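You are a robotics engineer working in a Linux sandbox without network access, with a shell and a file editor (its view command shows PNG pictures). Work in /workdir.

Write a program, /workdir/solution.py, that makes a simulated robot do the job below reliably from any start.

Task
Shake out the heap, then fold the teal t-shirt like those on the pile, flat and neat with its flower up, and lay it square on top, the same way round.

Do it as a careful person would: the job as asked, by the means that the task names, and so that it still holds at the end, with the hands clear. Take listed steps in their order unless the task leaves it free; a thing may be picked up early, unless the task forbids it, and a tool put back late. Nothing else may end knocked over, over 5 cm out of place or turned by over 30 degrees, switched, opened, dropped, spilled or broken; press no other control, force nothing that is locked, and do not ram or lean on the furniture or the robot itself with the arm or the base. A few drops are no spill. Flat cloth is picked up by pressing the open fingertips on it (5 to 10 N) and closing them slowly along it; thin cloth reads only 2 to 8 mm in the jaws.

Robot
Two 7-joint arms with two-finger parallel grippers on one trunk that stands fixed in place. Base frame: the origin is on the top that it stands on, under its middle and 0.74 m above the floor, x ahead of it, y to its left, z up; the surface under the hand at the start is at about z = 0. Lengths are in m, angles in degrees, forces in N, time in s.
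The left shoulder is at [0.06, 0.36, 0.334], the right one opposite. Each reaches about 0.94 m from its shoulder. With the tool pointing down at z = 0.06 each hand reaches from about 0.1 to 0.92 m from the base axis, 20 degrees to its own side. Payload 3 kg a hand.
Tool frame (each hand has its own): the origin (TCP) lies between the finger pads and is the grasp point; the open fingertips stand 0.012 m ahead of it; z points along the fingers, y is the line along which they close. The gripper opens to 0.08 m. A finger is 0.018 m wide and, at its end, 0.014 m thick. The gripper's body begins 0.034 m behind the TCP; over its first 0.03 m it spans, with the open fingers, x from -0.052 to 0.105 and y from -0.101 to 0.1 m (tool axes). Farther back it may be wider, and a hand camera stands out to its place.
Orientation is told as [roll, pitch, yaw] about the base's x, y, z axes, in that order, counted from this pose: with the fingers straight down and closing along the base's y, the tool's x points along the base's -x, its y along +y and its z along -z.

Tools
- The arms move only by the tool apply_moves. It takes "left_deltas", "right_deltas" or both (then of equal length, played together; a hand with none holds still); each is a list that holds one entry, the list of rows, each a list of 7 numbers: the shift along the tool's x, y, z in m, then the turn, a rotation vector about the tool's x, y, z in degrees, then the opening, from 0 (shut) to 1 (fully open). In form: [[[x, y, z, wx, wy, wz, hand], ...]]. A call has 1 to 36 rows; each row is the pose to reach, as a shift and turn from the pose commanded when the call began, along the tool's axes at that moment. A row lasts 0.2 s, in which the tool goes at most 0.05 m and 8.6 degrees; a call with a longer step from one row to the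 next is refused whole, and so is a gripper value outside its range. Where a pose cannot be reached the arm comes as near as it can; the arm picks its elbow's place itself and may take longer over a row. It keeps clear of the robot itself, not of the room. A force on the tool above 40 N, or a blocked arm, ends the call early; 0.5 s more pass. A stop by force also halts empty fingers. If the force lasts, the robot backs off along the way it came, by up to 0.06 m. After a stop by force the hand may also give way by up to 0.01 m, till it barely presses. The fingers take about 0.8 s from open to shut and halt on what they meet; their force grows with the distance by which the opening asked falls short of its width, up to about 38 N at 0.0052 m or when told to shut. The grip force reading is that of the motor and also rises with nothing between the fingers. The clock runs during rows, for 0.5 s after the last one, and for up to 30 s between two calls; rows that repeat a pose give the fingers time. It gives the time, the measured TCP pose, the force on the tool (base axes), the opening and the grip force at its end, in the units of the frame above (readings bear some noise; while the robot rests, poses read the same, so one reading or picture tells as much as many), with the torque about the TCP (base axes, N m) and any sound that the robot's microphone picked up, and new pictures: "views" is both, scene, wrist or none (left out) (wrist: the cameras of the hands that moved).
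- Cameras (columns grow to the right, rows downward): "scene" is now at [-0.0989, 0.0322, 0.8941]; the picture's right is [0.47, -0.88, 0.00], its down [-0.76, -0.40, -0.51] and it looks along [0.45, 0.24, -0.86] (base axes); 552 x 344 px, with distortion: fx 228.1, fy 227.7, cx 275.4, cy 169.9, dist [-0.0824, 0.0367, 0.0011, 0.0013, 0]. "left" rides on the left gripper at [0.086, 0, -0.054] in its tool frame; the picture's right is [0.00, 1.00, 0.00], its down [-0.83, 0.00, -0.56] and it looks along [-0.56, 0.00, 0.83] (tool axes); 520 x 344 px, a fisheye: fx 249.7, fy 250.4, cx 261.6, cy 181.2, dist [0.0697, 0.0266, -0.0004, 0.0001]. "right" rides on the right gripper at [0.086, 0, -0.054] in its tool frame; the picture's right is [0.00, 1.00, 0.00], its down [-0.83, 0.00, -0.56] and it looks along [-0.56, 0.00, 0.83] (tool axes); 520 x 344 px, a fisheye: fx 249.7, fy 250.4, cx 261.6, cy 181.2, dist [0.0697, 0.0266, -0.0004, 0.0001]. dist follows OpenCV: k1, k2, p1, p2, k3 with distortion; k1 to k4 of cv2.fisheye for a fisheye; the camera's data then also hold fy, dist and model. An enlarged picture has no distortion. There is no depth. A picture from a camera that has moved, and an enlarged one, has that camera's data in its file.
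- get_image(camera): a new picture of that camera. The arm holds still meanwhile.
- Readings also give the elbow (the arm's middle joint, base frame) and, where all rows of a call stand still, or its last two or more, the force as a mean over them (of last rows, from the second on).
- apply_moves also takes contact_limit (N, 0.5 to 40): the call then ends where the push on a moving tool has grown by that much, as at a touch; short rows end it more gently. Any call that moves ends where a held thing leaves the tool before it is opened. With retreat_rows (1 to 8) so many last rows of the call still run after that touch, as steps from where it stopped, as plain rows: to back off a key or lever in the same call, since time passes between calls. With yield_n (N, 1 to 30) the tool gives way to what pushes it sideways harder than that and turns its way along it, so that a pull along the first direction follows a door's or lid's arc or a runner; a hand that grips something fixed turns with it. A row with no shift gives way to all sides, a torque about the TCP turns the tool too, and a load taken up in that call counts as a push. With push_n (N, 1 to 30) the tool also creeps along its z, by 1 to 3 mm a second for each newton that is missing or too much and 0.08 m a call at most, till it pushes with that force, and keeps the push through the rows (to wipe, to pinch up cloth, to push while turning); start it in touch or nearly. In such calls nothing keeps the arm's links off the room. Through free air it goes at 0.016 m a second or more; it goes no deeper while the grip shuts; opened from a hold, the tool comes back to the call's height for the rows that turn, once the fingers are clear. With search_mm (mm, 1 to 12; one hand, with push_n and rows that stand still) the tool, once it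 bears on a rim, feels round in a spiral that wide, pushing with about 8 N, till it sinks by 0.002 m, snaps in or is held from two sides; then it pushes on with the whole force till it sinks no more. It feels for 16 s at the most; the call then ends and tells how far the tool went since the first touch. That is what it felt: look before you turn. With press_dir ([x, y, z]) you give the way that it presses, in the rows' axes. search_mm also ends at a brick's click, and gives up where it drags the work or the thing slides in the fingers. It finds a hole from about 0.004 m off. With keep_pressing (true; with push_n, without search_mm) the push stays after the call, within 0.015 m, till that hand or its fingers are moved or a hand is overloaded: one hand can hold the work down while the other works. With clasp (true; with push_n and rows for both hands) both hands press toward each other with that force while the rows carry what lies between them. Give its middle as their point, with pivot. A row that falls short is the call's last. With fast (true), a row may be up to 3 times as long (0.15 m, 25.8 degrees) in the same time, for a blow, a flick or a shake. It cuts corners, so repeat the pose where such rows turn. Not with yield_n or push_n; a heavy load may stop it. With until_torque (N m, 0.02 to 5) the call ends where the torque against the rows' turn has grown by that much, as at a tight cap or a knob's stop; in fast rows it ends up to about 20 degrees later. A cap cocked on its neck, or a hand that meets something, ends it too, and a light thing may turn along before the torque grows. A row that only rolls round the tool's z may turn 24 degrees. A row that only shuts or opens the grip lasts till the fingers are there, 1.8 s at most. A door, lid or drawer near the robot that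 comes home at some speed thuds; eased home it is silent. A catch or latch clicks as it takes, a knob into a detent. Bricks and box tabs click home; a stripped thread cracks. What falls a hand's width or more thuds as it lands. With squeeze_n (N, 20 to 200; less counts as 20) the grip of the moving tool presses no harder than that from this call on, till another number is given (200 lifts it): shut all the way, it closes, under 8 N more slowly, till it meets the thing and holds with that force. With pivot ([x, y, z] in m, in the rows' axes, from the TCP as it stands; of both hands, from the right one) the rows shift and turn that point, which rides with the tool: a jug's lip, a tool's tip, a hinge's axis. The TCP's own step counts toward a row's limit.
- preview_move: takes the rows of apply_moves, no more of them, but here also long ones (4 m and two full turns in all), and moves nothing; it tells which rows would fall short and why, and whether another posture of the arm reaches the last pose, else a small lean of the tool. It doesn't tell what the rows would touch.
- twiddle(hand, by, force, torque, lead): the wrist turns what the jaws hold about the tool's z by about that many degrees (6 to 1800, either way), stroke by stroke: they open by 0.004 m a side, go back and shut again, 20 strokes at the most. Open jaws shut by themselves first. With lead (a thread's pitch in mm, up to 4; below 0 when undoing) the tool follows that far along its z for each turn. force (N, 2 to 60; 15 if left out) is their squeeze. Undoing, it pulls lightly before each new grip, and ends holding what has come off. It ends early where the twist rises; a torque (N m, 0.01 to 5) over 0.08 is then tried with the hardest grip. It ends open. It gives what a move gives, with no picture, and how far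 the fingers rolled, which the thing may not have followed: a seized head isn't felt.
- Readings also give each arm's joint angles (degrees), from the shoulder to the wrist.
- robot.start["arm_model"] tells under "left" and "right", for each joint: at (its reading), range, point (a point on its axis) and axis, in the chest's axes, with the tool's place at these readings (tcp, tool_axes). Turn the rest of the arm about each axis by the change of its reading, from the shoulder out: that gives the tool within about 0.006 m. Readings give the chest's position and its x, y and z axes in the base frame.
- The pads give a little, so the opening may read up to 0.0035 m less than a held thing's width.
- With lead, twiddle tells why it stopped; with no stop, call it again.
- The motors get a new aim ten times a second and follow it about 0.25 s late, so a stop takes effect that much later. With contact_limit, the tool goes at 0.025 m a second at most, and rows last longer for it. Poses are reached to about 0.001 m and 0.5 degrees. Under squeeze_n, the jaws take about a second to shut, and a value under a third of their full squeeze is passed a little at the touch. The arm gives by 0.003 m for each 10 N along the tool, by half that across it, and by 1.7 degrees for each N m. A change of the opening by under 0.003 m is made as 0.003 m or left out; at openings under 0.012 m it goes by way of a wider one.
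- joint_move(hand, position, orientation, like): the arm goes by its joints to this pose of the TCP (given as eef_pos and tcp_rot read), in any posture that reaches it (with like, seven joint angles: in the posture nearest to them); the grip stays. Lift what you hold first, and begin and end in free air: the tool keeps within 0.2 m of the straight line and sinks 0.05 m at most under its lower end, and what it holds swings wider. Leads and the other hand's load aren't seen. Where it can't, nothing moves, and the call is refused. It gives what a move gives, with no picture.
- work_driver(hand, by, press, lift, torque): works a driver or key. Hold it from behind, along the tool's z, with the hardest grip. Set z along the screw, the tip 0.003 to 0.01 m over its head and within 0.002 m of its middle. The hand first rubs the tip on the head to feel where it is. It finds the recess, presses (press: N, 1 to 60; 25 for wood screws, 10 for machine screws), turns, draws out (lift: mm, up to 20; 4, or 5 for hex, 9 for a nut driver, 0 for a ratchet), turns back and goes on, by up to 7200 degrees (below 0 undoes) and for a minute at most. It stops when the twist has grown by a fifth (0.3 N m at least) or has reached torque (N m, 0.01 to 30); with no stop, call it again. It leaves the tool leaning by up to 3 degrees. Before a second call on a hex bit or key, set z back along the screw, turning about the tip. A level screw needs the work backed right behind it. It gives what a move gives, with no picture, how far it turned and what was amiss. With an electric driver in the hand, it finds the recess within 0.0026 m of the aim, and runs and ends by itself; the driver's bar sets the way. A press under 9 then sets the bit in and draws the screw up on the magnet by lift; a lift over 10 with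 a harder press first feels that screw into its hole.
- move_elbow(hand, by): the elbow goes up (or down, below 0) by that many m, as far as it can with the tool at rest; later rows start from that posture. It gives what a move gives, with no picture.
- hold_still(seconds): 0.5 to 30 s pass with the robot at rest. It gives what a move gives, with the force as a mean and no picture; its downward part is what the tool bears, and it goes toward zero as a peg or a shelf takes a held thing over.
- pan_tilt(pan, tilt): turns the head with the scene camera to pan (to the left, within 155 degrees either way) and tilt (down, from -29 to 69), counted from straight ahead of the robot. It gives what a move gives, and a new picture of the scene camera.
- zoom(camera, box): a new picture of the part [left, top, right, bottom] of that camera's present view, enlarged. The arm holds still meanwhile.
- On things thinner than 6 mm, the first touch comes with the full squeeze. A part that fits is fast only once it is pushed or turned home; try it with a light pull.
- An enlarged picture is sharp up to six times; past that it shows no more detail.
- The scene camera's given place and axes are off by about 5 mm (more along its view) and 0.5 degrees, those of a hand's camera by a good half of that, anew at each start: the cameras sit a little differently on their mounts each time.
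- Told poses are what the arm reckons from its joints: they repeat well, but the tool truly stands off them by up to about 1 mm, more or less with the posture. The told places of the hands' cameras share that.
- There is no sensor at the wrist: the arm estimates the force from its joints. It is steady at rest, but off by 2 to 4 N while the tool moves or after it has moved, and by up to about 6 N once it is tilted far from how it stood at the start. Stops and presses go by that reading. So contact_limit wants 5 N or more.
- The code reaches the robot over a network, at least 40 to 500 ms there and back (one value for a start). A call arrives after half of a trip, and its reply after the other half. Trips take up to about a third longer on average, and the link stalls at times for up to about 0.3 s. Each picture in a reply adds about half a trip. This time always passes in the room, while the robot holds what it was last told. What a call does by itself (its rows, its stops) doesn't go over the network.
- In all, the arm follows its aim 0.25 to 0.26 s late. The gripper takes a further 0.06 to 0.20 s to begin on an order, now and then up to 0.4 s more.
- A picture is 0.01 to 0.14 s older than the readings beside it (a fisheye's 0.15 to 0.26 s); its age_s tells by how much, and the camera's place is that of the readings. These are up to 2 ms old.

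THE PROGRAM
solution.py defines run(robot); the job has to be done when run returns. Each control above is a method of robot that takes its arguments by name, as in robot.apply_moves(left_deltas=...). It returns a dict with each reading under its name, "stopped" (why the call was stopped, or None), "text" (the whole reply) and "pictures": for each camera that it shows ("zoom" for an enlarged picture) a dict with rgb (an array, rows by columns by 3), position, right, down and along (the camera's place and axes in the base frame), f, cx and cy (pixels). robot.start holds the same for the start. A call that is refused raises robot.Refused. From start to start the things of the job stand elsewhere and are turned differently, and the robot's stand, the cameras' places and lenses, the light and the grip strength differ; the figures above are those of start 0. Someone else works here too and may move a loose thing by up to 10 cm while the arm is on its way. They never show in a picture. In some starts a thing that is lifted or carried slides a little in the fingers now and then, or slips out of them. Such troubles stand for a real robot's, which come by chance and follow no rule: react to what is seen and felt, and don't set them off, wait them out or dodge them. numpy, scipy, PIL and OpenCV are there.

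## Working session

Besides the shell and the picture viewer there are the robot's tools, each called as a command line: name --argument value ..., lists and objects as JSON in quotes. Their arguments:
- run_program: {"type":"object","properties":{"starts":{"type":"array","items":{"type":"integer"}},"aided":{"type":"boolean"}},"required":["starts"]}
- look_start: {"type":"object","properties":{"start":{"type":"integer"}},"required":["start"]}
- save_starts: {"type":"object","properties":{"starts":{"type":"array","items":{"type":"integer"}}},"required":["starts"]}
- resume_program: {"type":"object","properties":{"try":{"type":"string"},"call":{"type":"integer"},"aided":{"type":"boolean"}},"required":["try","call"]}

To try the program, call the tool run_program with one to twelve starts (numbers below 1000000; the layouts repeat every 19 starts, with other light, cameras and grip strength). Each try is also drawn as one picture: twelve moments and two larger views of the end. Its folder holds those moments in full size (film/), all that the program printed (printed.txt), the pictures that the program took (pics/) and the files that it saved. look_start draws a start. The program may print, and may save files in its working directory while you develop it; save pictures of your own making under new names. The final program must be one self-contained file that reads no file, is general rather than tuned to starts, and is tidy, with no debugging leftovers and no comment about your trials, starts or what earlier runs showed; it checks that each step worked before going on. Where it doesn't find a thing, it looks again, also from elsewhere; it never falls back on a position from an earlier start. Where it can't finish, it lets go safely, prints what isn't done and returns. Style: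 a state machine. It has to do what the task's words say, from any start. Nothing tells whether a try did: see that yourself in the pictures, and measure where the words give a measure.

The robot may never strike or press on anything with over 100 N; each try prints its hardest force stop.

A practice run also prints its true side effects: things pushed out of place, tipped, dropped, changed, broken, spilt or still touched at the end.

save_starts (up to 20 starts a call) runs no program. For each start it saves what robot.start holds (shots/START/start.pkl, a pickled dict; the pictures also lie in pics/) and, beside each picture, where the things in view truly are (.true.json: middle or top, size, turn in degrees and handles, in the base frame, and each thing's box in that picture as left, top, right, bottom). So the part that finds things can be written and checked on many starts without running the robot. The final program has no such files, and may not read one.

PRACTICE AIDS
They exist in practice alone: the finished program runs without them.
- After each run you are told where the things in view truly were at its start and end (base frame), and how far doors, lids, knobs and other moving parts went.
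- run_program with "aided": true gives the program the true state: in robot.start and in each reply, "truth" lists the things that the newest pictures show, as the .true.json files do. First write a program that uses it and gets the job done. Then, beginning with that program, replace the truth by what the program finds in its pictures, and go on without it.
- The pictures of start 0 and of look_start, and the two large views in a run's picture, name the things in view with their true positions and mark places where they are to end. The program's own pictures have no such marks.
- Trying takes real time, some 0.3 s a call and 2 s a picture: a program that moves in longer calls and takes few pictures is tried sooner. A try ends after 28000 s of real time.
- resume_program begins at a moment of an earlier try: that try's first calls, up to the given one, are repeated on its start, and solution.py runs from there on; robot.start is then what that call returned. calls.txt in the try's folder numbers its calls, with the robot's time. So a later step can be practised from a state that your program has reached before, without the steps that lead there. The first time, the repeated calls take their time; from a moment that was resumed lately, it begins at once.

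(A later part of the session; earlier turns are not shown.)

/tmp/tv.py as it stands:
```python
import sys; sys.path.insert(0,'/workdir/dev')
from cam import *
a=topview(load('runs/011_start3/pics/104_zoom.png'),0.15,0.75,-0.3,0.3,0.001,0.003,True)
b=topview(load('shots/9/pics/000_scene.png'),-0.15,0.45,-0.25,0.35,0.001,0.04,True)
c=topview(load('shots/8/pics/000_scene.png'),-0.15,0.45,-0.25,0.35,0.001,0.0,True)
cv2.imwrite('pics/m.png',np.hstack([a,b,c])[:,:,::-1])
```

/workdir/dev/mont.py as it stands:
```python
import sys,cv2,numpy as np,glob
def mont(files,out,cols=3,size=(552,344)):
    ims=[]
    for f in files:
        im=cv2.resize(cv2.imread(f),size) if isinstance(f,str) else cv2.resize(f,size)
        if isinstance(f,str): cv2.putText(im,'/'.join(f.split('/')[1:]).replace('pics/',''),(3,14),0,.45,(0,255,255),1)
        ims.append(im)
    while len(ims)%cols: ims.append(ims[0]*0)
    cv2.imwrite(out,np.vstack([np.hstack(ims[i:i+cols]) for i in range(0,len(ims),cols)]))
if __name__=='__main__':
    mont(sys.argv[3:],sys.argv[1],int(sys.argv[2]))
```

```bash
cd /workdir; sed -n 300,372p src/p3.py; echo ------; cat dev/rb.py; echo ------; cat dev/r4.py; echo -----; cat dev/r5.py; echo ----; cat dev/hook.py dev/hook2.py; cat dev/build.py dev/show.sh
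```

```text
            self.pinch({hand: [self.backed_off(*low), low]}, 0.05, thickness=0.015)
        self.holder = hand
        return self.hang

    def hang(self):
        """Lifts what one hand holds over the free top and shakes it."""
        rig, hand = self.rig, self.holder
        place, top = rig.place(hand), self.hang_place(0.66)
        up = at(place, max(place[2], 0.3))
        via = at((place + top) / 2 + [0.03, 0, 0], max(place[2], 0.5))
        offers = [(0.1 * abs(wrap(yaw - yaw_of(rig.axes(hand)))) + 0.2 * abs(yaw + 45 * SIDE[hand]),
                   [(up,), (via, self.blend(rig.axes(hand), down(yaw), 0.5)), (top, down(yaw))])
                  for yaw in range(-90, 91, 30)]
        rig.move(self.best({hand: offers}, "lift the shirt"), speed=0.35, ease=4)
        self.shake([hand])
        rig.head_view(angle_of(top + 0.1 * AHEAD), 50)
        self.passes = self.spreads = 0
        return self.take_lowest

    def take_lowest(self):
        """The free hand takes the lowest tip of the hanging shirt."""
        rig, hand = self.rig, OTHER[self.holder]
        grip, scene = rig.place(self.holder), rig.close_view()
        outline = hanging_outline(scene, grip)
        if outline is None or not rig.holds(self.holder):
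            raise Trouble("nothing hangs from the hand")
        low = np.clip(on_plane(scene, outline, grip, AHEAD)[:, 2].min() + 0.04, grip[2] - 0.45, grip[2] - 0.2)
        for rise in (0.0, 0.09, -0.06, 0.04):
            offers = []
            for azimuth, pitch in itertools.product((105, 90, 120, 75, 60), (15, 0, -12)):
                axes = level(-azimuth * SIDE[hand], pitch)
                stand = at(grip, low + rise + 0.003 * (15 - pitch)) - 0.19 * axes[:, 2] * [1, 1, 0]
                step = 0.05 * axes[:, 1] * np.sign(axes[0, 1])
                offers.append((0.2 * abs(azimuth - 100) + 0.6 * (15 - pitch),
                               [(stand + step, axes, 1.0), (stand - step,), (at(grip, low),)]))
            way = rig.choose({hand: offers})
            if way is None:
                continue
            views = []
            for point in way[hand][:2]:
                rig.move({hand: [point]}, speed=0.4, rest=1, views="wrist")
                views.append(rig.now["pictures"][hand])
            tip = lowest_tip(rig.close_view(), *views, grip)
            if tip is not None and self.take_tip(hand, tip):
                self.passes += 1
                self.reach = grip[2] - tip[2]
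                if self.passes > 5:
                    raise Trouble("the shirt does not come to hang by its corners")
                return self.spread_by_corners if self.passes > 1 and self.reach > 0.385 else self.pass_over
        raise Trouble("the lowest tip was not caught")

    def take_tip(self, hand, tip):
        rig = self.rig
        offers = []
        for azimuth, pitch in itertools.product((105, 90, 120, 75, 60), (15, 0, -12)):
            axes = level(-azimuth * SIDE[hand], pitch)
            change = Rotation.from_matrix(rig.axes(hand).T @ axes).magnitude()
            offers.append((30 * change, [(tip - 0.09 * axes[:, 2], axes), (tip + 0.003 * axes[:, 2],)]))
        way = rig.choose({hand: offers})
        if way is None:
            return False
        rig.move(way, ease=1)
        rig.set_jaws([hand], 0.0)
        if not rig.holds(hand):
            rig.move({hand: [(rig.place(hand) - 0.14 * rig.axes(hand)[:, 2], None, 1.0)]})
        return rig.holds(hand)

    def pass_over(self):
        """The lower hand rises with its tip, and the upper one lets go."""
        rig, old, new = self.rig, self.holder, OTHER[self.holder]

        def beside(hand, out, z):
            return self.hang_place(z) + out * SIDE[hand] * ACROSS
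------

def begin(robot, far=0.745, left=0.845):
    robot.start.setdefault('arm_model', _MODEL)
    job = Job(robot); job.room.far, job.room.left = far, left
    job.room.pile = Frame(np.array([0.073, 0.575]), heading(-10), 0.215, 0.179); job.room.pile_top = 0.043
    return job
def zoom_at(job, p, half=60):
    pic = job.rig.call('get_image', camera='scene')['pictures']['scene'] if not hasattr(job, '_cam') else job._cam
    job._cam = pic
    u, v = project(pic, np.array(p, float))
    u = np.clip(u, 1.6 * half, 552 - 1.6 * half); v = np.clip(v, half, 344 - half)
    job.rig.call('zoom', camera='scene', box=[int(u - 1.6 * half), int(v - half), int(u + 1.6 * half), int(v + half)])
def side_look(job, hand, spot, az, dist=0.25, z=0.12):
    rig = job.rig
    offers = []
    for d, pitch in itertools.product((0, 20, -20, 40, -40), (-10, -25, -40)):
        ax = level(az + d, pitch)
        offers.append((abs(d) + abs(pitch), [(at(np.array(spot[:2]) - dist * heading(az + d), z - 0.002 * pitch), ax, 1.0)]))
    w = rig.choose({hand: offers})
    if w:
        rig.move(w, speed=0.4, rest=1); rig.picture(hand); job.park([hand])
def pinch2(job, ways, opening, shifts, thickness=0.012, force=7):
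    rig, share = job.rig, opening / JAW
    starts = {h: (w[1][0] - thickness / -w[1][1][2, 2] * w[1][1][:, 2], w[1][1]) for h, w in ways.items()}
    rig.move({h: [(*w[0], share)] for h, w in ways.items()}, speed=0.4)
    rig.move({h: [s] for h, s in starts.items()}, speed=0.2)
    paths = {}
    for hand, (place, axes) in starts.items():
        shift = at(shifts[hand], 0.0)
        closing = [(place + shift * min(1, k / 4) + 0.0003 * (k % 2) * axes[:, 0], axes, max(0.0, share * (1 - k / 4))) for k in range(1, 7)]
        paths[hand] = [(place, axes, share)] * 6 + closing
    rig.play(paths, push_n=force)
def tow_path(packet, target, gu, gv, n=12):
    arm = np.array([gu - packet.length / 2, gv]); r = np.linalg.norm(arm)
    ell = r + (packet.length ** 2 + packet.width ** 2) / 12 / r
    ends = []
    for f in (packet, target):
        g = f.point(gu, gv); d = unit(g - f.point(packet.length / 2)); ends.append((g - ell * d, d))
    (a, da), (b, db) = ends; k = np.linalg.norm(b - a) / 3
    P = np.array([a, a + k * da, b - k * db, b]); out = []
    for s in np.arange(1, n + 1) / n:
        p = np.array([(1 - s) ** 3, 3 * s * (1 - s) ** 2, 3 * s * s * (1 - s), s ** 3]) @ P
        t = unit(np.array([(1 - s) ** 2, 2 * s * (1 - s), s * s]) @ np.diff(P, axis=0))
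        out.append((p + ell * t, wrap(angle_of(t) - angle_of(da))))
    return out
def tow(job, packet, gu, gv, close, opening=0.05, lift=0.035, looks=(6, 9)):
    rig, pile, top = job.rig, job.room.pile, job.room.pile_top
    target = Frame(pile.point((pile.length - packet.length) / 2), pile.along, packet.length, packet.width)
    path = tow_path(packet, target, gu, gv); log(path)
    out = heading(angle_of(packet.along) + close); spot = packet.point(gu, gv)
    for hand in HANDS:
        offers = []
        for flip, tilt, lean in itertools.product((90, -90), (0, 15, -15, 30, 40), (0, 0.5, 1)):
            ax = turn(at(left_of(out), 0), 8) @ down(wrap(angle_of(out) + flip), tilt); p = at(spot, tip_height(ax) + 0.004)
            way = [job.backed_off(p, ax), (p, ax), (p + 0.012 * UP, ax)]
            for i, (xy, spin) in enumerate(path):
                z = np.interp(pile.outside(xy), [0.03, 0.12], [top + lift, 0.03]) if i < len(path) - 1 else top + 0.022
                o = xy - rig.arms[hand].shoulder; l = lean * np.interp(np.linalg.norm(o), [0.15, 0.2, 0.27, 0.34], [42, 33, 18, 0])
                way.append((at(xy, z), turn(at(left_of(o), 0), l) @ turn(UP, spin) @ ax))
            offers.append((abs(tilt) + 10 * lean, way + [job.backed_off(*way[-1])]))
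        ways = rig.choose({hand: offers})
        if ways: break
    way = ways[hand]; log(hand, yaw_of(way[1][1]), way[1][1][:, 2])
    pinch2(job, ways, opening, {hand: -0.01 * out}, 0.016)
    rig.picture(hand)
    k = 2
    for j in looks:
        rig.move({hand: way[k:j + 3]}, speed=0.12, views='wrist'); k = j + 3
        zoom_at(job, rig.place(hand) + [0.05, -0.08, -0.03], 60)
    rig.move({hand: way[k:-1]}, speed=0.12, views='wrist')
    rig.set_jaws([hand], 0.04); rig.move({hand: way[-1:]}); job.park()
------
def run(robot):
    job = begin(robot); rig = job.rig
    spots = {'left': np.array([0.247, 0.057]), 'right': np.array([0.25, -0.057])}
    along = heading(2.5)
    offers = {}
    for h in HANDS:
        offers[h] = []
        for skew, flip, tilt in itertools.product((0, 20, 35, 50), (90, -90), (0, 15, 30, 45)):
            out = heading(180 - SIDE[h] * skew)
            ax = turn(at(left_of(out), 0), 6) @ down(wrap(angle_of(out) + flip), tilt); p = at(spots[h], tip_height(ax) + 0.003)
            w = lambda s, z: at(spots[h] + s * along + [0, SIDE[h] * 0.004 * min(1, z * 20)], z)
            way = [job.backed_off(p, ax), (p, ax), (w(0.005, 0.1),), (w(0.01, 0.19),), (w(0.13, 0.185),), (w(0.22, 0.135),), (w(0.28, 0.08),), (w(0.315, 0.045),), (w(0.345, 0.045), ax)]
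            way.append(job.backed_off(*way[-1]))
            offers[h].append((0.2 * abs(skew - 30) + 0.3 * abs(tilt), way))
    ways = job.best(offers, 'x'); log({h: (yaw_of(w[1][1]), w[1][1][:, 2]) for h, w in ways.items()})
    sh = {h: 0.012 * unit(w[1][1][:2, 1] * np.sign(w[1][1][0, 1])) for h, w in ways.items()}
    pinch2(job, ways, 0.045, sh)
    rig.picture('left'); rig.picture('right')
    rig.move({h: w[2:4] for h, w in ways.items()}, speed=0.15, views='wrist'); zoom_at(job, [0.45, 0, 0.05], 70)
    rig.move({h: w[4:8] for h, w in ways.items()}, speed=0.15, views='wrist')
    rig.set_jaws(HANDS, 0.03)
    rig.move({h: w[8:] for h, w in ways.items()}, speed=0.15)
    job.park(); zoom_at(job, [0.5, 0, 0.02], 40)
    patch = job.look_at_shirt(0.5, 0.42)
    log('PACKET', patch.box(along), patch.area)
-----
def run(robot):
    job = begin(robot); rig = job.rig
    packet = Frame(np.array([0.489, 0.019]), heading(3), 0.175, 0.17)
    job._cam = rig.head_view(40, 58)
    tow(job, packet, 0.016, 0.066, 135)
    job.check_stack()
    side_look(job, 'left', [0.18, 0.555], 160, 0.3, 0.1)
----


import time as _time, json as _json
_T0 = _time.time()
_call = Rig.call
TRUTH = {}
_LOG = open('log.txt', 'w')
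def log(*a):
    print(*[np.round(x, 4).tolist() if isinstance(x, (np.ndarray, np.floating, float)) else x for x in a], file=_LOG, flush=True)
def _traced(self, tool, **o):
    r = _call(self, tool, **o)
    self.n = getattr(self, 'n', 0) + 1
    for t in r.get('truth') or []:
        TRUTH[t['name']] = t
    if 'left_eef_pos' in r:
        f = lambda v: ' '.join('%.3f' % x for x in v)
        g = lambda v: ' '.join('%.0f' % x for x in v)
        notes = [l[:420] for l in r['text'].split('\n') if any(w in l for w in ('leant', 'stopped', 'short', 'sound', 'thud', 'could not', 'near as', 'reach', 'slower', 'longer'))]
        n = len((o.get('left_deltas') or o.get('right_deltas') or [[]])[0])
        log('#%d %s n=%d t=%.1f w=%.0f' % (self.n, tool[:5], n, r['t'], _time.time() - _T0),
              *['| %s %s F %s w %.4f q %s' % (h[0], f(r[h + '_eef_pos']), ' '.join('%.1f' % x for x in r[h + '_contact_force']), r[h + '_gripper_width'], g(r[h + '_joint angles'])) for h in HANDS if h + '_deltas' in o or o.get('hand') == h], *(['!!'] + notes if notes else []))
    t = [t for t in r.get('truth') or [] if t['name'] == 'teal t-shirt']
    if t and r.get('pictures'):
        log('#%d TRUE' % self.n, _json.dumps({k: v for k, v in t[0].items() if k not in ('name', 'box', 'boxes', 'centre', 'corners')}))
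    return r
Rig.call = _traced


import time as _time, json as _json, builtins as _b
_T0 = _time.time()
_call = Rig.call
_LOG = open('log.txt', 'w')
_N = [0]
def _r(x):
    if isinstance(x, (np.ndarray, np.floating, float)): return np.round(x, 3).tolist()
    if isinstance(x, Frame): return 'Frame(%s %.0fdeg %.3fx%.3f)' % (np.round(x.origin, 3).tolist(), angle_of(x.along), x.length, x.width)
    if isinstance(x, dict): return {k: _r(v) for k, v in x.items()}
    if isinstance(x, (list, tuple)): return [_r(v) for v in x]
    return x
def log(*a):
    _b.print(*[_r(x) for x in a], file=_LOG, flush=True)
def print(*a):
    _b.print(*a); log('PRINT', *a)
def _traced(self, tool, **o):
    r = _call(self, tool, **o)
    _N[0] += 1
    if 'left_eef_pos' in r and tool not in ('get_image', 'pan_tilt'):
        f = lambda v: ' '.join('%.3f' % x for x in v)
        g = lambda v: ' '.join('%.0f' % x for x in v)
        notes = [l[:420] for l in r['text'].split('\n') if any(w in l for w in ('leant', 'stopped', 'short', 'sound', 'thud', 'could not', 'near as', 'reach', 'slower', 'longer'))]
        n = len((o.get('left_deltas') or o.get('right_deltas') or [[]])[0])
        log('#%d %s n=%d t=%.1f w=%.0f' % (_N[0], tool[:5], n, r['t'], _time.time() - _T0),
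              *['| %s %s F %s w %.4f q %s' % (h[0], f(r[h + '_eef_pos']), ' '.join('%.1f' % x for x in r[h + '_contact_force']), r[h + '_gripper_width'], g(r[h + '_joint angles'])) for h in HANDS if h + '_deltas' in o or o.get('hand') == h], *(['!!'] + notes if notes else []))
    t = [t for t in r.get('truth') or [] if t['name'] == 'teal t-shirt']
    if t and r.get('pictures'):
        log('#%d TRUE' % _N[0], _json.dumps({k: v for k, v in t[0].items() if k not in ('name', 'box', 'boxes', 'centre')}, separators=(',', ':')))
    return r
Rig.call = _traced
def _state(name):
    f = getattr(Job, name)
    def g(self):
        log('STATE', name, 'after call', _N[0], 'wall %.0f' % (_time.time() - _T0))
        return f(self)
    g.__name__ = name
    setattr(Job, name, g)
for _n in _STATES: _state(_n)
def _logged(name, show=lambda a, r: r):
    f = globals()[name]
    def g(*a, **k):
        r = f(*a, **k); log('  ', name, show(a, r)); return r
    globals()[name] = g
_logged('table_edges'); _logged('as_body', lambda a, r: (r, 'flower', a[0].flower_area * 1e4, 'area', a[0].area)); _logged('lowest_tip')
_logged('as_folded', lambda a, r: (r, a[0].flower(), a[0].flower_area * 1e4, a[0].area))
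import sys,re
s=open('src/p1.py').read()+open('src/p2.py').read()+open('src/p3.py').read()
if len(sys.argv)>1:
    body=s[s.index('# ------------------------------------------------------------ states'):]
    states=[n for n in re.findall(r'    def (\w+)\(self\):',body) if n not in ('find_shirt','flower_shows','give_up')]
    s+='\n_STATES=%r\n'%states+open('dev/hook2.py').read()
    for f in sys.argv[1:]:
        if f!='-': s+=open(f).read()
open('solution.py','w').write(s)
compile(s,'solution.py','exec')
date; r=$(ls -d runs/* | tail -1); grep -v TRUE $r/log.txt | cut -c1-${1:-200}; grep TRUE $r/log.txt | tail -1; rm -f pics/m.png; python3 dev/mont.py pics/m.png 3 $r/pics/*.png; tail -1 $r/calls.txt
```

```bash
cd /workdir; cat dev/mock.py; echo -----; cat dev/kb.py; echo ----; cat dev/k4.py; ls runs
```

```text
"""Offline dry run: kinematic robot, painted pictures, scripted cloth."""
import sys,pickle,json,time
exec(open('src/p1.py').read()+open('src/p2.py').read()+open('src/p3.py').read())
PILES={0:(.163,.562,-17),1:None}
def dens(P,n=12):
    P=np.array(P,float); return np.vstack([np.linspace(a,b,n,endpoint=False) for a,b in zip(P,np.roll(P,-1,0))])
def shirt_poly(tuck):
    t=[(0.27,0.18),(0.36,0.18)] if tuck else [(0.27,0.205),(0.33,0.24)]
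    h=[(0,0.157),(0.26,0.157)]+t+[(0.39,0.135),(0.44,0.055),(0.425,0)]
    return h+[(u,-v) for u,v in h[-2::-1]]
class Refused(Exception): pass
class Mock:
    Refused=Refused
    def __init__(s,n,case):
        s.start=pickle.load(open(f'shots/{n}/start.pkl','rb')); s.case=case
        s.arms={h:Arm(s.start,h) for h in HANDS}; s.q={h:np.array([s.start[h+'_joint angles']]) for h in HANDS}
        s.w={h:0.08 for h in HANDS}; s.t=0; s.head=s.start['head pan, tilt']
        T=json.load(open(f'shots/{n}/pics/000_scene.true.json'))['things']; c=np.array(T[0]['centre'][:2])
        s.far=0.645 if c[0]<0.15 else 0.745; s.left=0.545 if c[1]<0 else 0.845
        import glob
        p=[t for m in (n,n+19) for f in glob.glob(f'shots/{m}/pics/*.true.json') for t in json.load(open(f))['things'] if 'yaw' in t]
        if p: p=max(p,key=lambda t:t['centre'][2]); pc,pa=np.array(p['centre'][:2]),p['yaw']+90
        else:
            b=[as_folded(x) for x in patches(s.start['pictures']['scene'],0.04,Room(s.far,s.left).bounds())]; b=[x for x in b if x][0]; pc,pa=b.point(b.length/2),angle_of(b.along)
        s.pile=Frame(pc-0.106*heading(pa),heading(pa),0.212,0.178)
        s.cloth=[c+0.085*heading(a) for a in range(0,360,30)]; s.cmd={h:s.fk(h) for h in HANDS}
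        s.worst={}; s.state=''; s.room=Room(s.far,s.left,s.pile,0.042); s.calls=0
    def fk(s,h):
        a=s.arms[h]; T,S=a.links(s.q[h]); return T[0,7]@a.tcp+S[0,7],T[0,7]@a.tool
    def reply(s,cams=()):
        s.calls+=1
        r={'t':s.t,'stopped':None,'text':'','pictures':{c:s.paint(c) for c in cams}}
        for h in HANDS:
            p,R=s.fk(h); r[h+'_eef_pos']=p; r[h+'_tcp_rot']=Rotation.from_matrix(R@TOOL_DOWN).as_euler('xyz',degrees=True)
            r[h+'_gripper_width']=s.w[h]; r[h+'_joint angles']=s.q[h][0]
        return r
    def paint(s,cam):
        if cam in HANDS:
            pic=dict(s.start['pictures'][cam]); p,R=s.fk(cam)
            pic.update(position=p+R@HAND_CAMERA,right=R[:,1],down=R@[-.829,0,-.559],along=R@[-.559,0,.829])
        else:
            pic=dict(s.start['pictures']['scene']); pan,tilt=s.head; R=turn(UP,pan)@turn(ACROSS,tilt)
            pic.update(right=-R[:,1],down=-R[:,2],along=R[:,0])
        H,W=pic['rgb'].shape[:2]; im=np.full((H,W,3),(120,115,110),np.uint8)
        d=rays(pic,np.mgrid[:W,:H].reshape(2,-1).T); g=pic['position']-d*(pic['position'][2]/np.minimum(d[:,2:],-1e-6))
        im[((g[:,0]<s.far)&(g[:,0]>-.1)&(g[:,1]<s.left)&(g[:,1]>s.left-1.24)).reshape(W,H).T]=(160,125,85)
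        def poly(P,z,c):
            P=np.insert(dens(P),2,z,axis=1)
            if ((P-pic['position'])@pic['along']).min()>0.03: cv2.fillPoly(im,[np.rint(project(pic,P)*8).astype(np.int32)],c,shift=3)
        if cam in HANDS or s.left<0.6:
            poly(s.pile.corners(),0.042,(40,130,140)); poly([s.pile.point(0.075)+0.035*heading(a) for a in range(0,360,30)],0.042,(230,230,220))
        if s.cloth is not None: poly(s.cloth,0.006,(40,130,140))
        pic['rgb']=im; return pic
    def note(s):
        b={h:s.arms[h].balls(s.q[h])[0] for h in HANDS}
        v=dict(arms=gap(b['left'],RADIUS,b['right'],RADIUS),wall=min(s.room.to_walls(x) for x in b.values()),gnd=min(s.room.to_ground(x) for x in b.values()),own=min(gap(x[WRIST],RADIUS[WRIST],x[TRUNK],RADIUS[TRUNK]) for x in b.values()))
        w=s.worst.setdefault(s.state,{})
        for k in v: w[k]=min(w.get(k,9),v[k])
    def apply_moves(s,views=None,fast=False,push_n=None,**k):
        hs=[h for h in HANDS if h+'_deltas' in k]; n=len(k[hs[0]+'_deltas'][0]); assert n<=36
        base=dict(s.cmd)
        for i in range(n):
            for h in hs:
                row=k[h+'_deltas'][0][i]; assert 0<=row[6]<=1
                p=base[h][0]+base[h][1]@row[:3]; R=base[h][1]@Rotation.from_rotvec(row[3:6],degrees=True).as_matrix()
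                f=3 if fast else 1
                if np.linalg.norm(p-s.cmd[h][0])>0.05*f or np.degrees(Rotation.from_matrix(R.T@s.cmd[h][1]).magnitude())>8.6*f: raise Refused('step')
                s.cmd[h]=p,R
                s.q[h],m=s.arms[h].solve(s.q[h],(p-(0.008*UP if push_n else 0))[None],R[None],8); s.w[h]=max(0.003,row[6]*JAW)
                w=s.worst.setdefault(s.state,{}); w['miss']=min(w.get('miss',0),-m[0])
            s.note(); s.t+=0.2
        if push_n:
            for h in hs: s.cmd[h]=s.fk(h)
        s.t+=0.7
        return s.reply(hs if views else ())
    def get_image(s,camera): return s.reply([camera])
    def pan_tilt(s,pan,tilt): s.head=pan,tilt; return s.reply(['scene'])
    def zoom(s,camera,box): return {'pictures':{'zoom':s.paint('scene')}}
    def joint_move(s,hand,position,orientation,like):
        s.q[hand]=np.array([like]); s.cmd[hand]=s.fk(hand); s.t+=2; return s.reply()
_choose=Rig.choose
DEBUG=[False]
def why(rig,offers):
    res=rig.rehearse({h:[w for _,w in o] for h,o in offers.items()})
    for h in offers:
        balls,room,_=res[h]
        i=int(np.argmax(room)); b=balls[i]
        terms=dict(wall=rig.room.to_walls(b)-.015,own=gap(b[:,WRIST],RADIUS[WRIST],b[:,TRUNK],RADIUS[TRUNK])-.02,mast=gap(b[:,WRIST],RADIUS[WRIST],MAST[:,:3],MAST[:,3])-.01,gnd=3*rig.room.to_ground(b))
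        w=offers[h][i][1]
        print('   why',h,'ok',int((room>=0).sum()),'/',len(room),'best',round(room[i],3),'cost',offers[h][i][0],{k:(round(float(v.min()),3),int(v.argmin())) for k,v in terms.items()},'of',len(b),np.round(w[1 if len(w)>1 else 0][0],3))
    g=[(gap(res['left'][0][i],RADIUS,res['right'][0][j],RADIUS),i,j) for i in (np.where(res['left'][1]>=0)[0] if 'left' in offers else [0])[:40] for j in (np.where(res['right'][1]>=0)[0] if 'right' in offers else [0])[:40]]
    if g: x=max(g,key=lambda x:x[0].min()); print('   why arms',np.round(x[0],2).tolist())
def choose(self,offers):
    r=_choose(self,offers)
    if r is None and DEBUG[0]: why(self,offers)
    return r
Rig.choose=choose
def dry(n,case,verbose=False):
    DEBUG[0]=verbose; m=Mock(n,case); job=Job(m); G=globals()
    G['hanging_outline']=lambda pic,grip: np.rint(project(pic,np.array([grip,grip-(0.47 if job.passes else 0.3)*UP,grip-0.1*ACROSS]))).astype(int)
    G['lowest_tip']=lambda sc,a,b,grip: grip+[-0.03,0.03*(-1)**n,-(0.43 if job.passes else 0.24)]
    job.flower_shows=lambda: case=='F'
    orig=job.let_go
    def let_go(hands,*a):
        L,R=[job.rig.place(h)[:2] for h in HANDS]; st=m.state
        if st=='spread_by_corners':
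            k=1 if n%2 else -1; c=(L+R)/2; m.cloth=[c+[x,k*y] for x,y in ((-.01,.26),(.05,.2),(.18,.05),(.25,-.07),(.27,-.14),(.15,-.15),(.03,-.2),(-.01,-.26))]
        elif st=='spread_by_sleeves':
            c=(L+R)/2; m.cloth=[c+p for p in ((-.01,.235),(.05,.2),(.06,.157),(.33,.157),(.33,-.157),(.06,-.157),(.05,-.2),(-.01,-.235))]
        elif st=='spread_by_hem':
            d=np.array([1.,0])*(1 if case=='F' else -1); m.f=Frame((L+R)/2-0.025*d,d); m.P=np.array(shirt_poly(n%2)); m.cloth=[m.f.point(*p) for p in m.P]
        elif st=='fold_side':
            sd=job.sides_left[0]; m.P[:,1]=sd*np.minimum(sd*m.P[:,1],job.crease(m.P[:,0])); m.cloth=[m.f.point(*p) for p in m.P]
        elif st=='fold_half':
            m.cloth=[m.f.point(*p) for p in ((.218,.085),(.42,.092),(.44,.05),(.44,-.05),(.42,-.092),(.218,-.085))]
        elif st=='carry': m.cloth=None
        if verbose: print('   release',st,[(h,np.round(job.rig.place(h),3).tolist(),round(yaw_of(job.rig.axes(h))),round(math.degrees(math.acos(min(1,-job.rig.axes(h)[2,2]))))) for h in hands])
        orig(hands,*a)
    job.let_go=let_go
    state=job.survey; out=[]
    while state:
        m.state=state.__name__; t=time.time(); t0=m.t
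        try: state=state()
        except Trouble as e:
            import traceback
            print(n,case,'TROUBLE in',m.state,e,[f.name+':%d'%f.lineno for f in traceback.extract_tb(e.__traceback__)][1:]); return job,m
        if verbose: print(m.state,'cpu %.1f sim %.0f'%(time.time()-t,m.t-t0),{k:round(float(v),3) for k,v in m.worst.get(m.state,{}).items()})
    print(n,case,'ok t=%.0f calls=%d middle=%.2f top=%.3f'%(m.t,m.calls,job.middle,job.room.pile_top),{k:(round(float(min(w[k] for w in m.worst.values())),3),min(m.worst,key=lambda s:m.worst[s][k])) for k in ('arms','wall','gnd','own','miss')})
    return job,m
if __name__=='__main__':
    ns=[int(a) for a in sys.argv[2:]]
    for n in ns:
        for case in sys.argv[1].replace('v',''): dry(n,case,'v' in sys.argv[1])
-----
import sys; sys.argv=sys.argv[:1]
exec(open('dev/mock.py').read().split("if __name__")[0])
def setup(n):
    m=Mock(n,'F'); job=Job(m); job.room.far,job.room.left,job.room.pile,job.room.pile_top=m.far,m.left,m.pile,0.042
    job.middle=min(0.0,m.pile.corners()[:,1].min()-0.215)
    for h in HANDS:
        p,R=job.home(h); a=m.arms[h]; az=-SIDE[h]*angle_of(p[:2]-a.shoulder)
        m.q[h]=a.solve(np.array([[az,-25.,0,140,0,65,az]]),p[None],R[None],20)[0]; m.cmd[h]=m.fk(h); job.rig.pose[h]=(p,R)
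    job.rig.now=m.reply(); return m,job
def desc(R): return (round(yaw_of(R)),round(math.degrees(math.acos(min(1,-R[2,2])))),round(angle_of(-R[:2,2])))
def margins(rig,w):
    r=rig.rehearse({h:[w[h]] for h in w}); return {**{h[0]:round(float(r[h][1][0]),3) for h in w},'arms':round(float(gap(r['left'][0][0],RADIUS,r['right'][0][0],RADIUS).min()),3)}
----
exec(open('dev/kb.py').read())
def path(packet,target,gu,gv,ka,kb,n=16):
    r=math.hypot(packet.length/2-gu,gv); ell=r+(packet.length**2+packet.width**2)/12/r
    ends=[]
    for f in (packet,target):
        g=f.point(gu,gv); d=unit(g-f.point(packet.length/2)); ends.append((g-ell*d,d))
    (a,da),(b,db)=ends; D=np.linalg.norm(b-a)
    P=np.array([a,a+ka*D*da,b-kb*D*db,b]); s=np.linspace(0,1,n+1)[:,None]
    p=np.hstack([(1-s)**3,3*s*(1-s)**2,3*s*s*(1-s),s**3])@P
    t=np.hstack([(1-s)**2,2*s*(1-s),s*s])@np.diff(P,axis=0); t/=np.linalg.norm(t,axis=1)[:,None]
    g=p+ell*t; fr=[]
    for gi,ti in zip(g,t):
        al=heading(angle_of(packet.along)+angle_of(ti)-angle_of(da)); fr.append(Frame(gi-gu*al-gv*left_of(al),al,packet.length,packet.width))
    steer=[wrap(angle_of(g[i+1]-g[i])-angle_of(t[i]+t[i+1])) for i in range(n)]
    return g,fr,steer
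import glob
for n in range(19):
    m,job=setup(n); pile=m.pile
    packet=Frame(np.array([m.far-0.33,job.middle]),AHEAD[:2],0.22,0.182); target=Frame(pile.point(-0.004),pile.along,0.22,0.182)
    pur=[t for k in (n,n+19) for f in glob.glob(f'shots/{k}/pics/*.true.json') for t in json.load(open(f))['things'] if t['name'].startswith('purple')]
    pc=np.array(pur[0]['centre'][:2]) if pur else np.array([9,9.])
    s='%2d %s %4d pur %s'%(n,np.round(pile.point(.106),2),angle_of(pile.along),np.round(pc,2))
    for gv in (0.073,0.05,0.025,0.0):
        best=None
        for ka,kb in itertools.product((0.2,0.3,0.4,0.5),repeat=2):
            g,fr,st=path(packet,target,0.016,gv,ka,kb); cl=min(f.outside(np.array([0.06,0.36])) for f in fr); ms=np.abs(st).max()
            c=ms+1000*max(0,0.095-cl)
            if best is None or c<best[0]: best=c,cl,ms,min(f.outside(pc) for f in fr)
        s+=' | %.3f %2d %.2f'%best[1:]
    print(s)
002_start1
003_start6
004_start6
005_start0
005_start10
005_start3
005_start6
006_start0
006_start10
006_start11
006_start12
006_start17
006_start2
006_start3
006_start4
006_start5
006_start6
006_start7
006_start8
007_start3
008_start3
009_start3
010_start3
011_start3
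012_start12
012_start2
014_start3
015_start3
016_start3
017_start3
018_start3
```

```bash
cd /workdir; ls runs/018_start3/pics; cat dev/tv.py; grep TRUE runs/018_start3/log.txt | tail -2; cat runs/018_start3/printed.txt | tail -20; python3 dev/mont.py pics/m.png 3 runs/018_start3/pics/*.png
```

```text
146_scene.json
146_scene.png
150_left.json
150_left.png
151_left.json
151_left.png
153_zoom.json
153_zoom.png
154_left.json
154_left.png
155_zoom.json
155_zoom.png
156_left.json
156_left.png
import sys; sys.path.insert(0,'dev')
from cam import *
a=[float(x) for x in sys.argv[1].split(',')]; z=a[4] if len(a)>4 else 0.01
ims=[]
for f in sys.argv[2:]:
    im=topview(load(f),*a[:4],0.0008,z,True)[:,:,::-1].astype(np.float32)
    im=np.clip(255*(im/255)**0.8*1.1,0,255).astype(np.uint8).copy()
    cv2.putText(im,f.replace('runs/','').replace('pics/',''),(3,im.shape[0]-6),0,.45,(0,255,255),1); ims.append(im)
n=max(1,min(len(ims),1700//ims[0].shape[1]))
while len(ims)%n: ims.append(ims[0]*0)
cv2.imwrite('pics/m.png',np.vstack([np.hstack(ims[i:i+n]) for i in range(0,len(ims),n)]))
#9 TRUE {"corners":[[0.156,0.372,0.026],[0.292,0.332,0.004],[0.332,0.486,0.001],[0.203,0.5,0.068]],"top_z":0.083,"own_corners":[[0.302,0.389,0.055],[0.337,0.422,0.053],[0.246,0.485,0.058],[0.196,0.398,0.016]],"lies_open":0.19,"neck":[0.317,0.398,0.002]}
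#10 TRUE {"corners":[[0.071,0.488,0.053],[0.287,0.432,0.002],[0.326,0.59,0.038],[0.1,0.627,0.052]],"top_z":0.085,"own_corners":[[0.287,0.432,0.002],[0.302,0.55,0.013],[0.147,0.616,0.052],[0.11,0.505,0.054]],"lies_open":0.28,"neck":[0.231,0.497,0.043]}
Traceback (most recent call last):
  File "solution.py", line 1435, in run
    tow(job, packet, 0.016, 0.066, 135)
    ~~~^^^^^^^^^^^^^^^^^^^^^^^^^^^^^^^^
  File "solution.py", line 1430, in tow
    rig.set_jaws([hand], 0.04); rig.move({hand: way[-1:]}); job.park()
                                                            ~~~~~~~~^^
  File "solution.py", line 741, in park
    rig.move(self.best({h: ways[h]}, "draw the hands back"), speed=0.4)
             ~~~~~~~~~^^^^^^^^^^^^^^^^^^^^^^^^^^^^^^^^^^^^^
  File "solution.py", line 720, in best
    raise Trouble(f"there is no room to {purpose}")
<run_path>.Trouble: there is no room to draw the hands back
```

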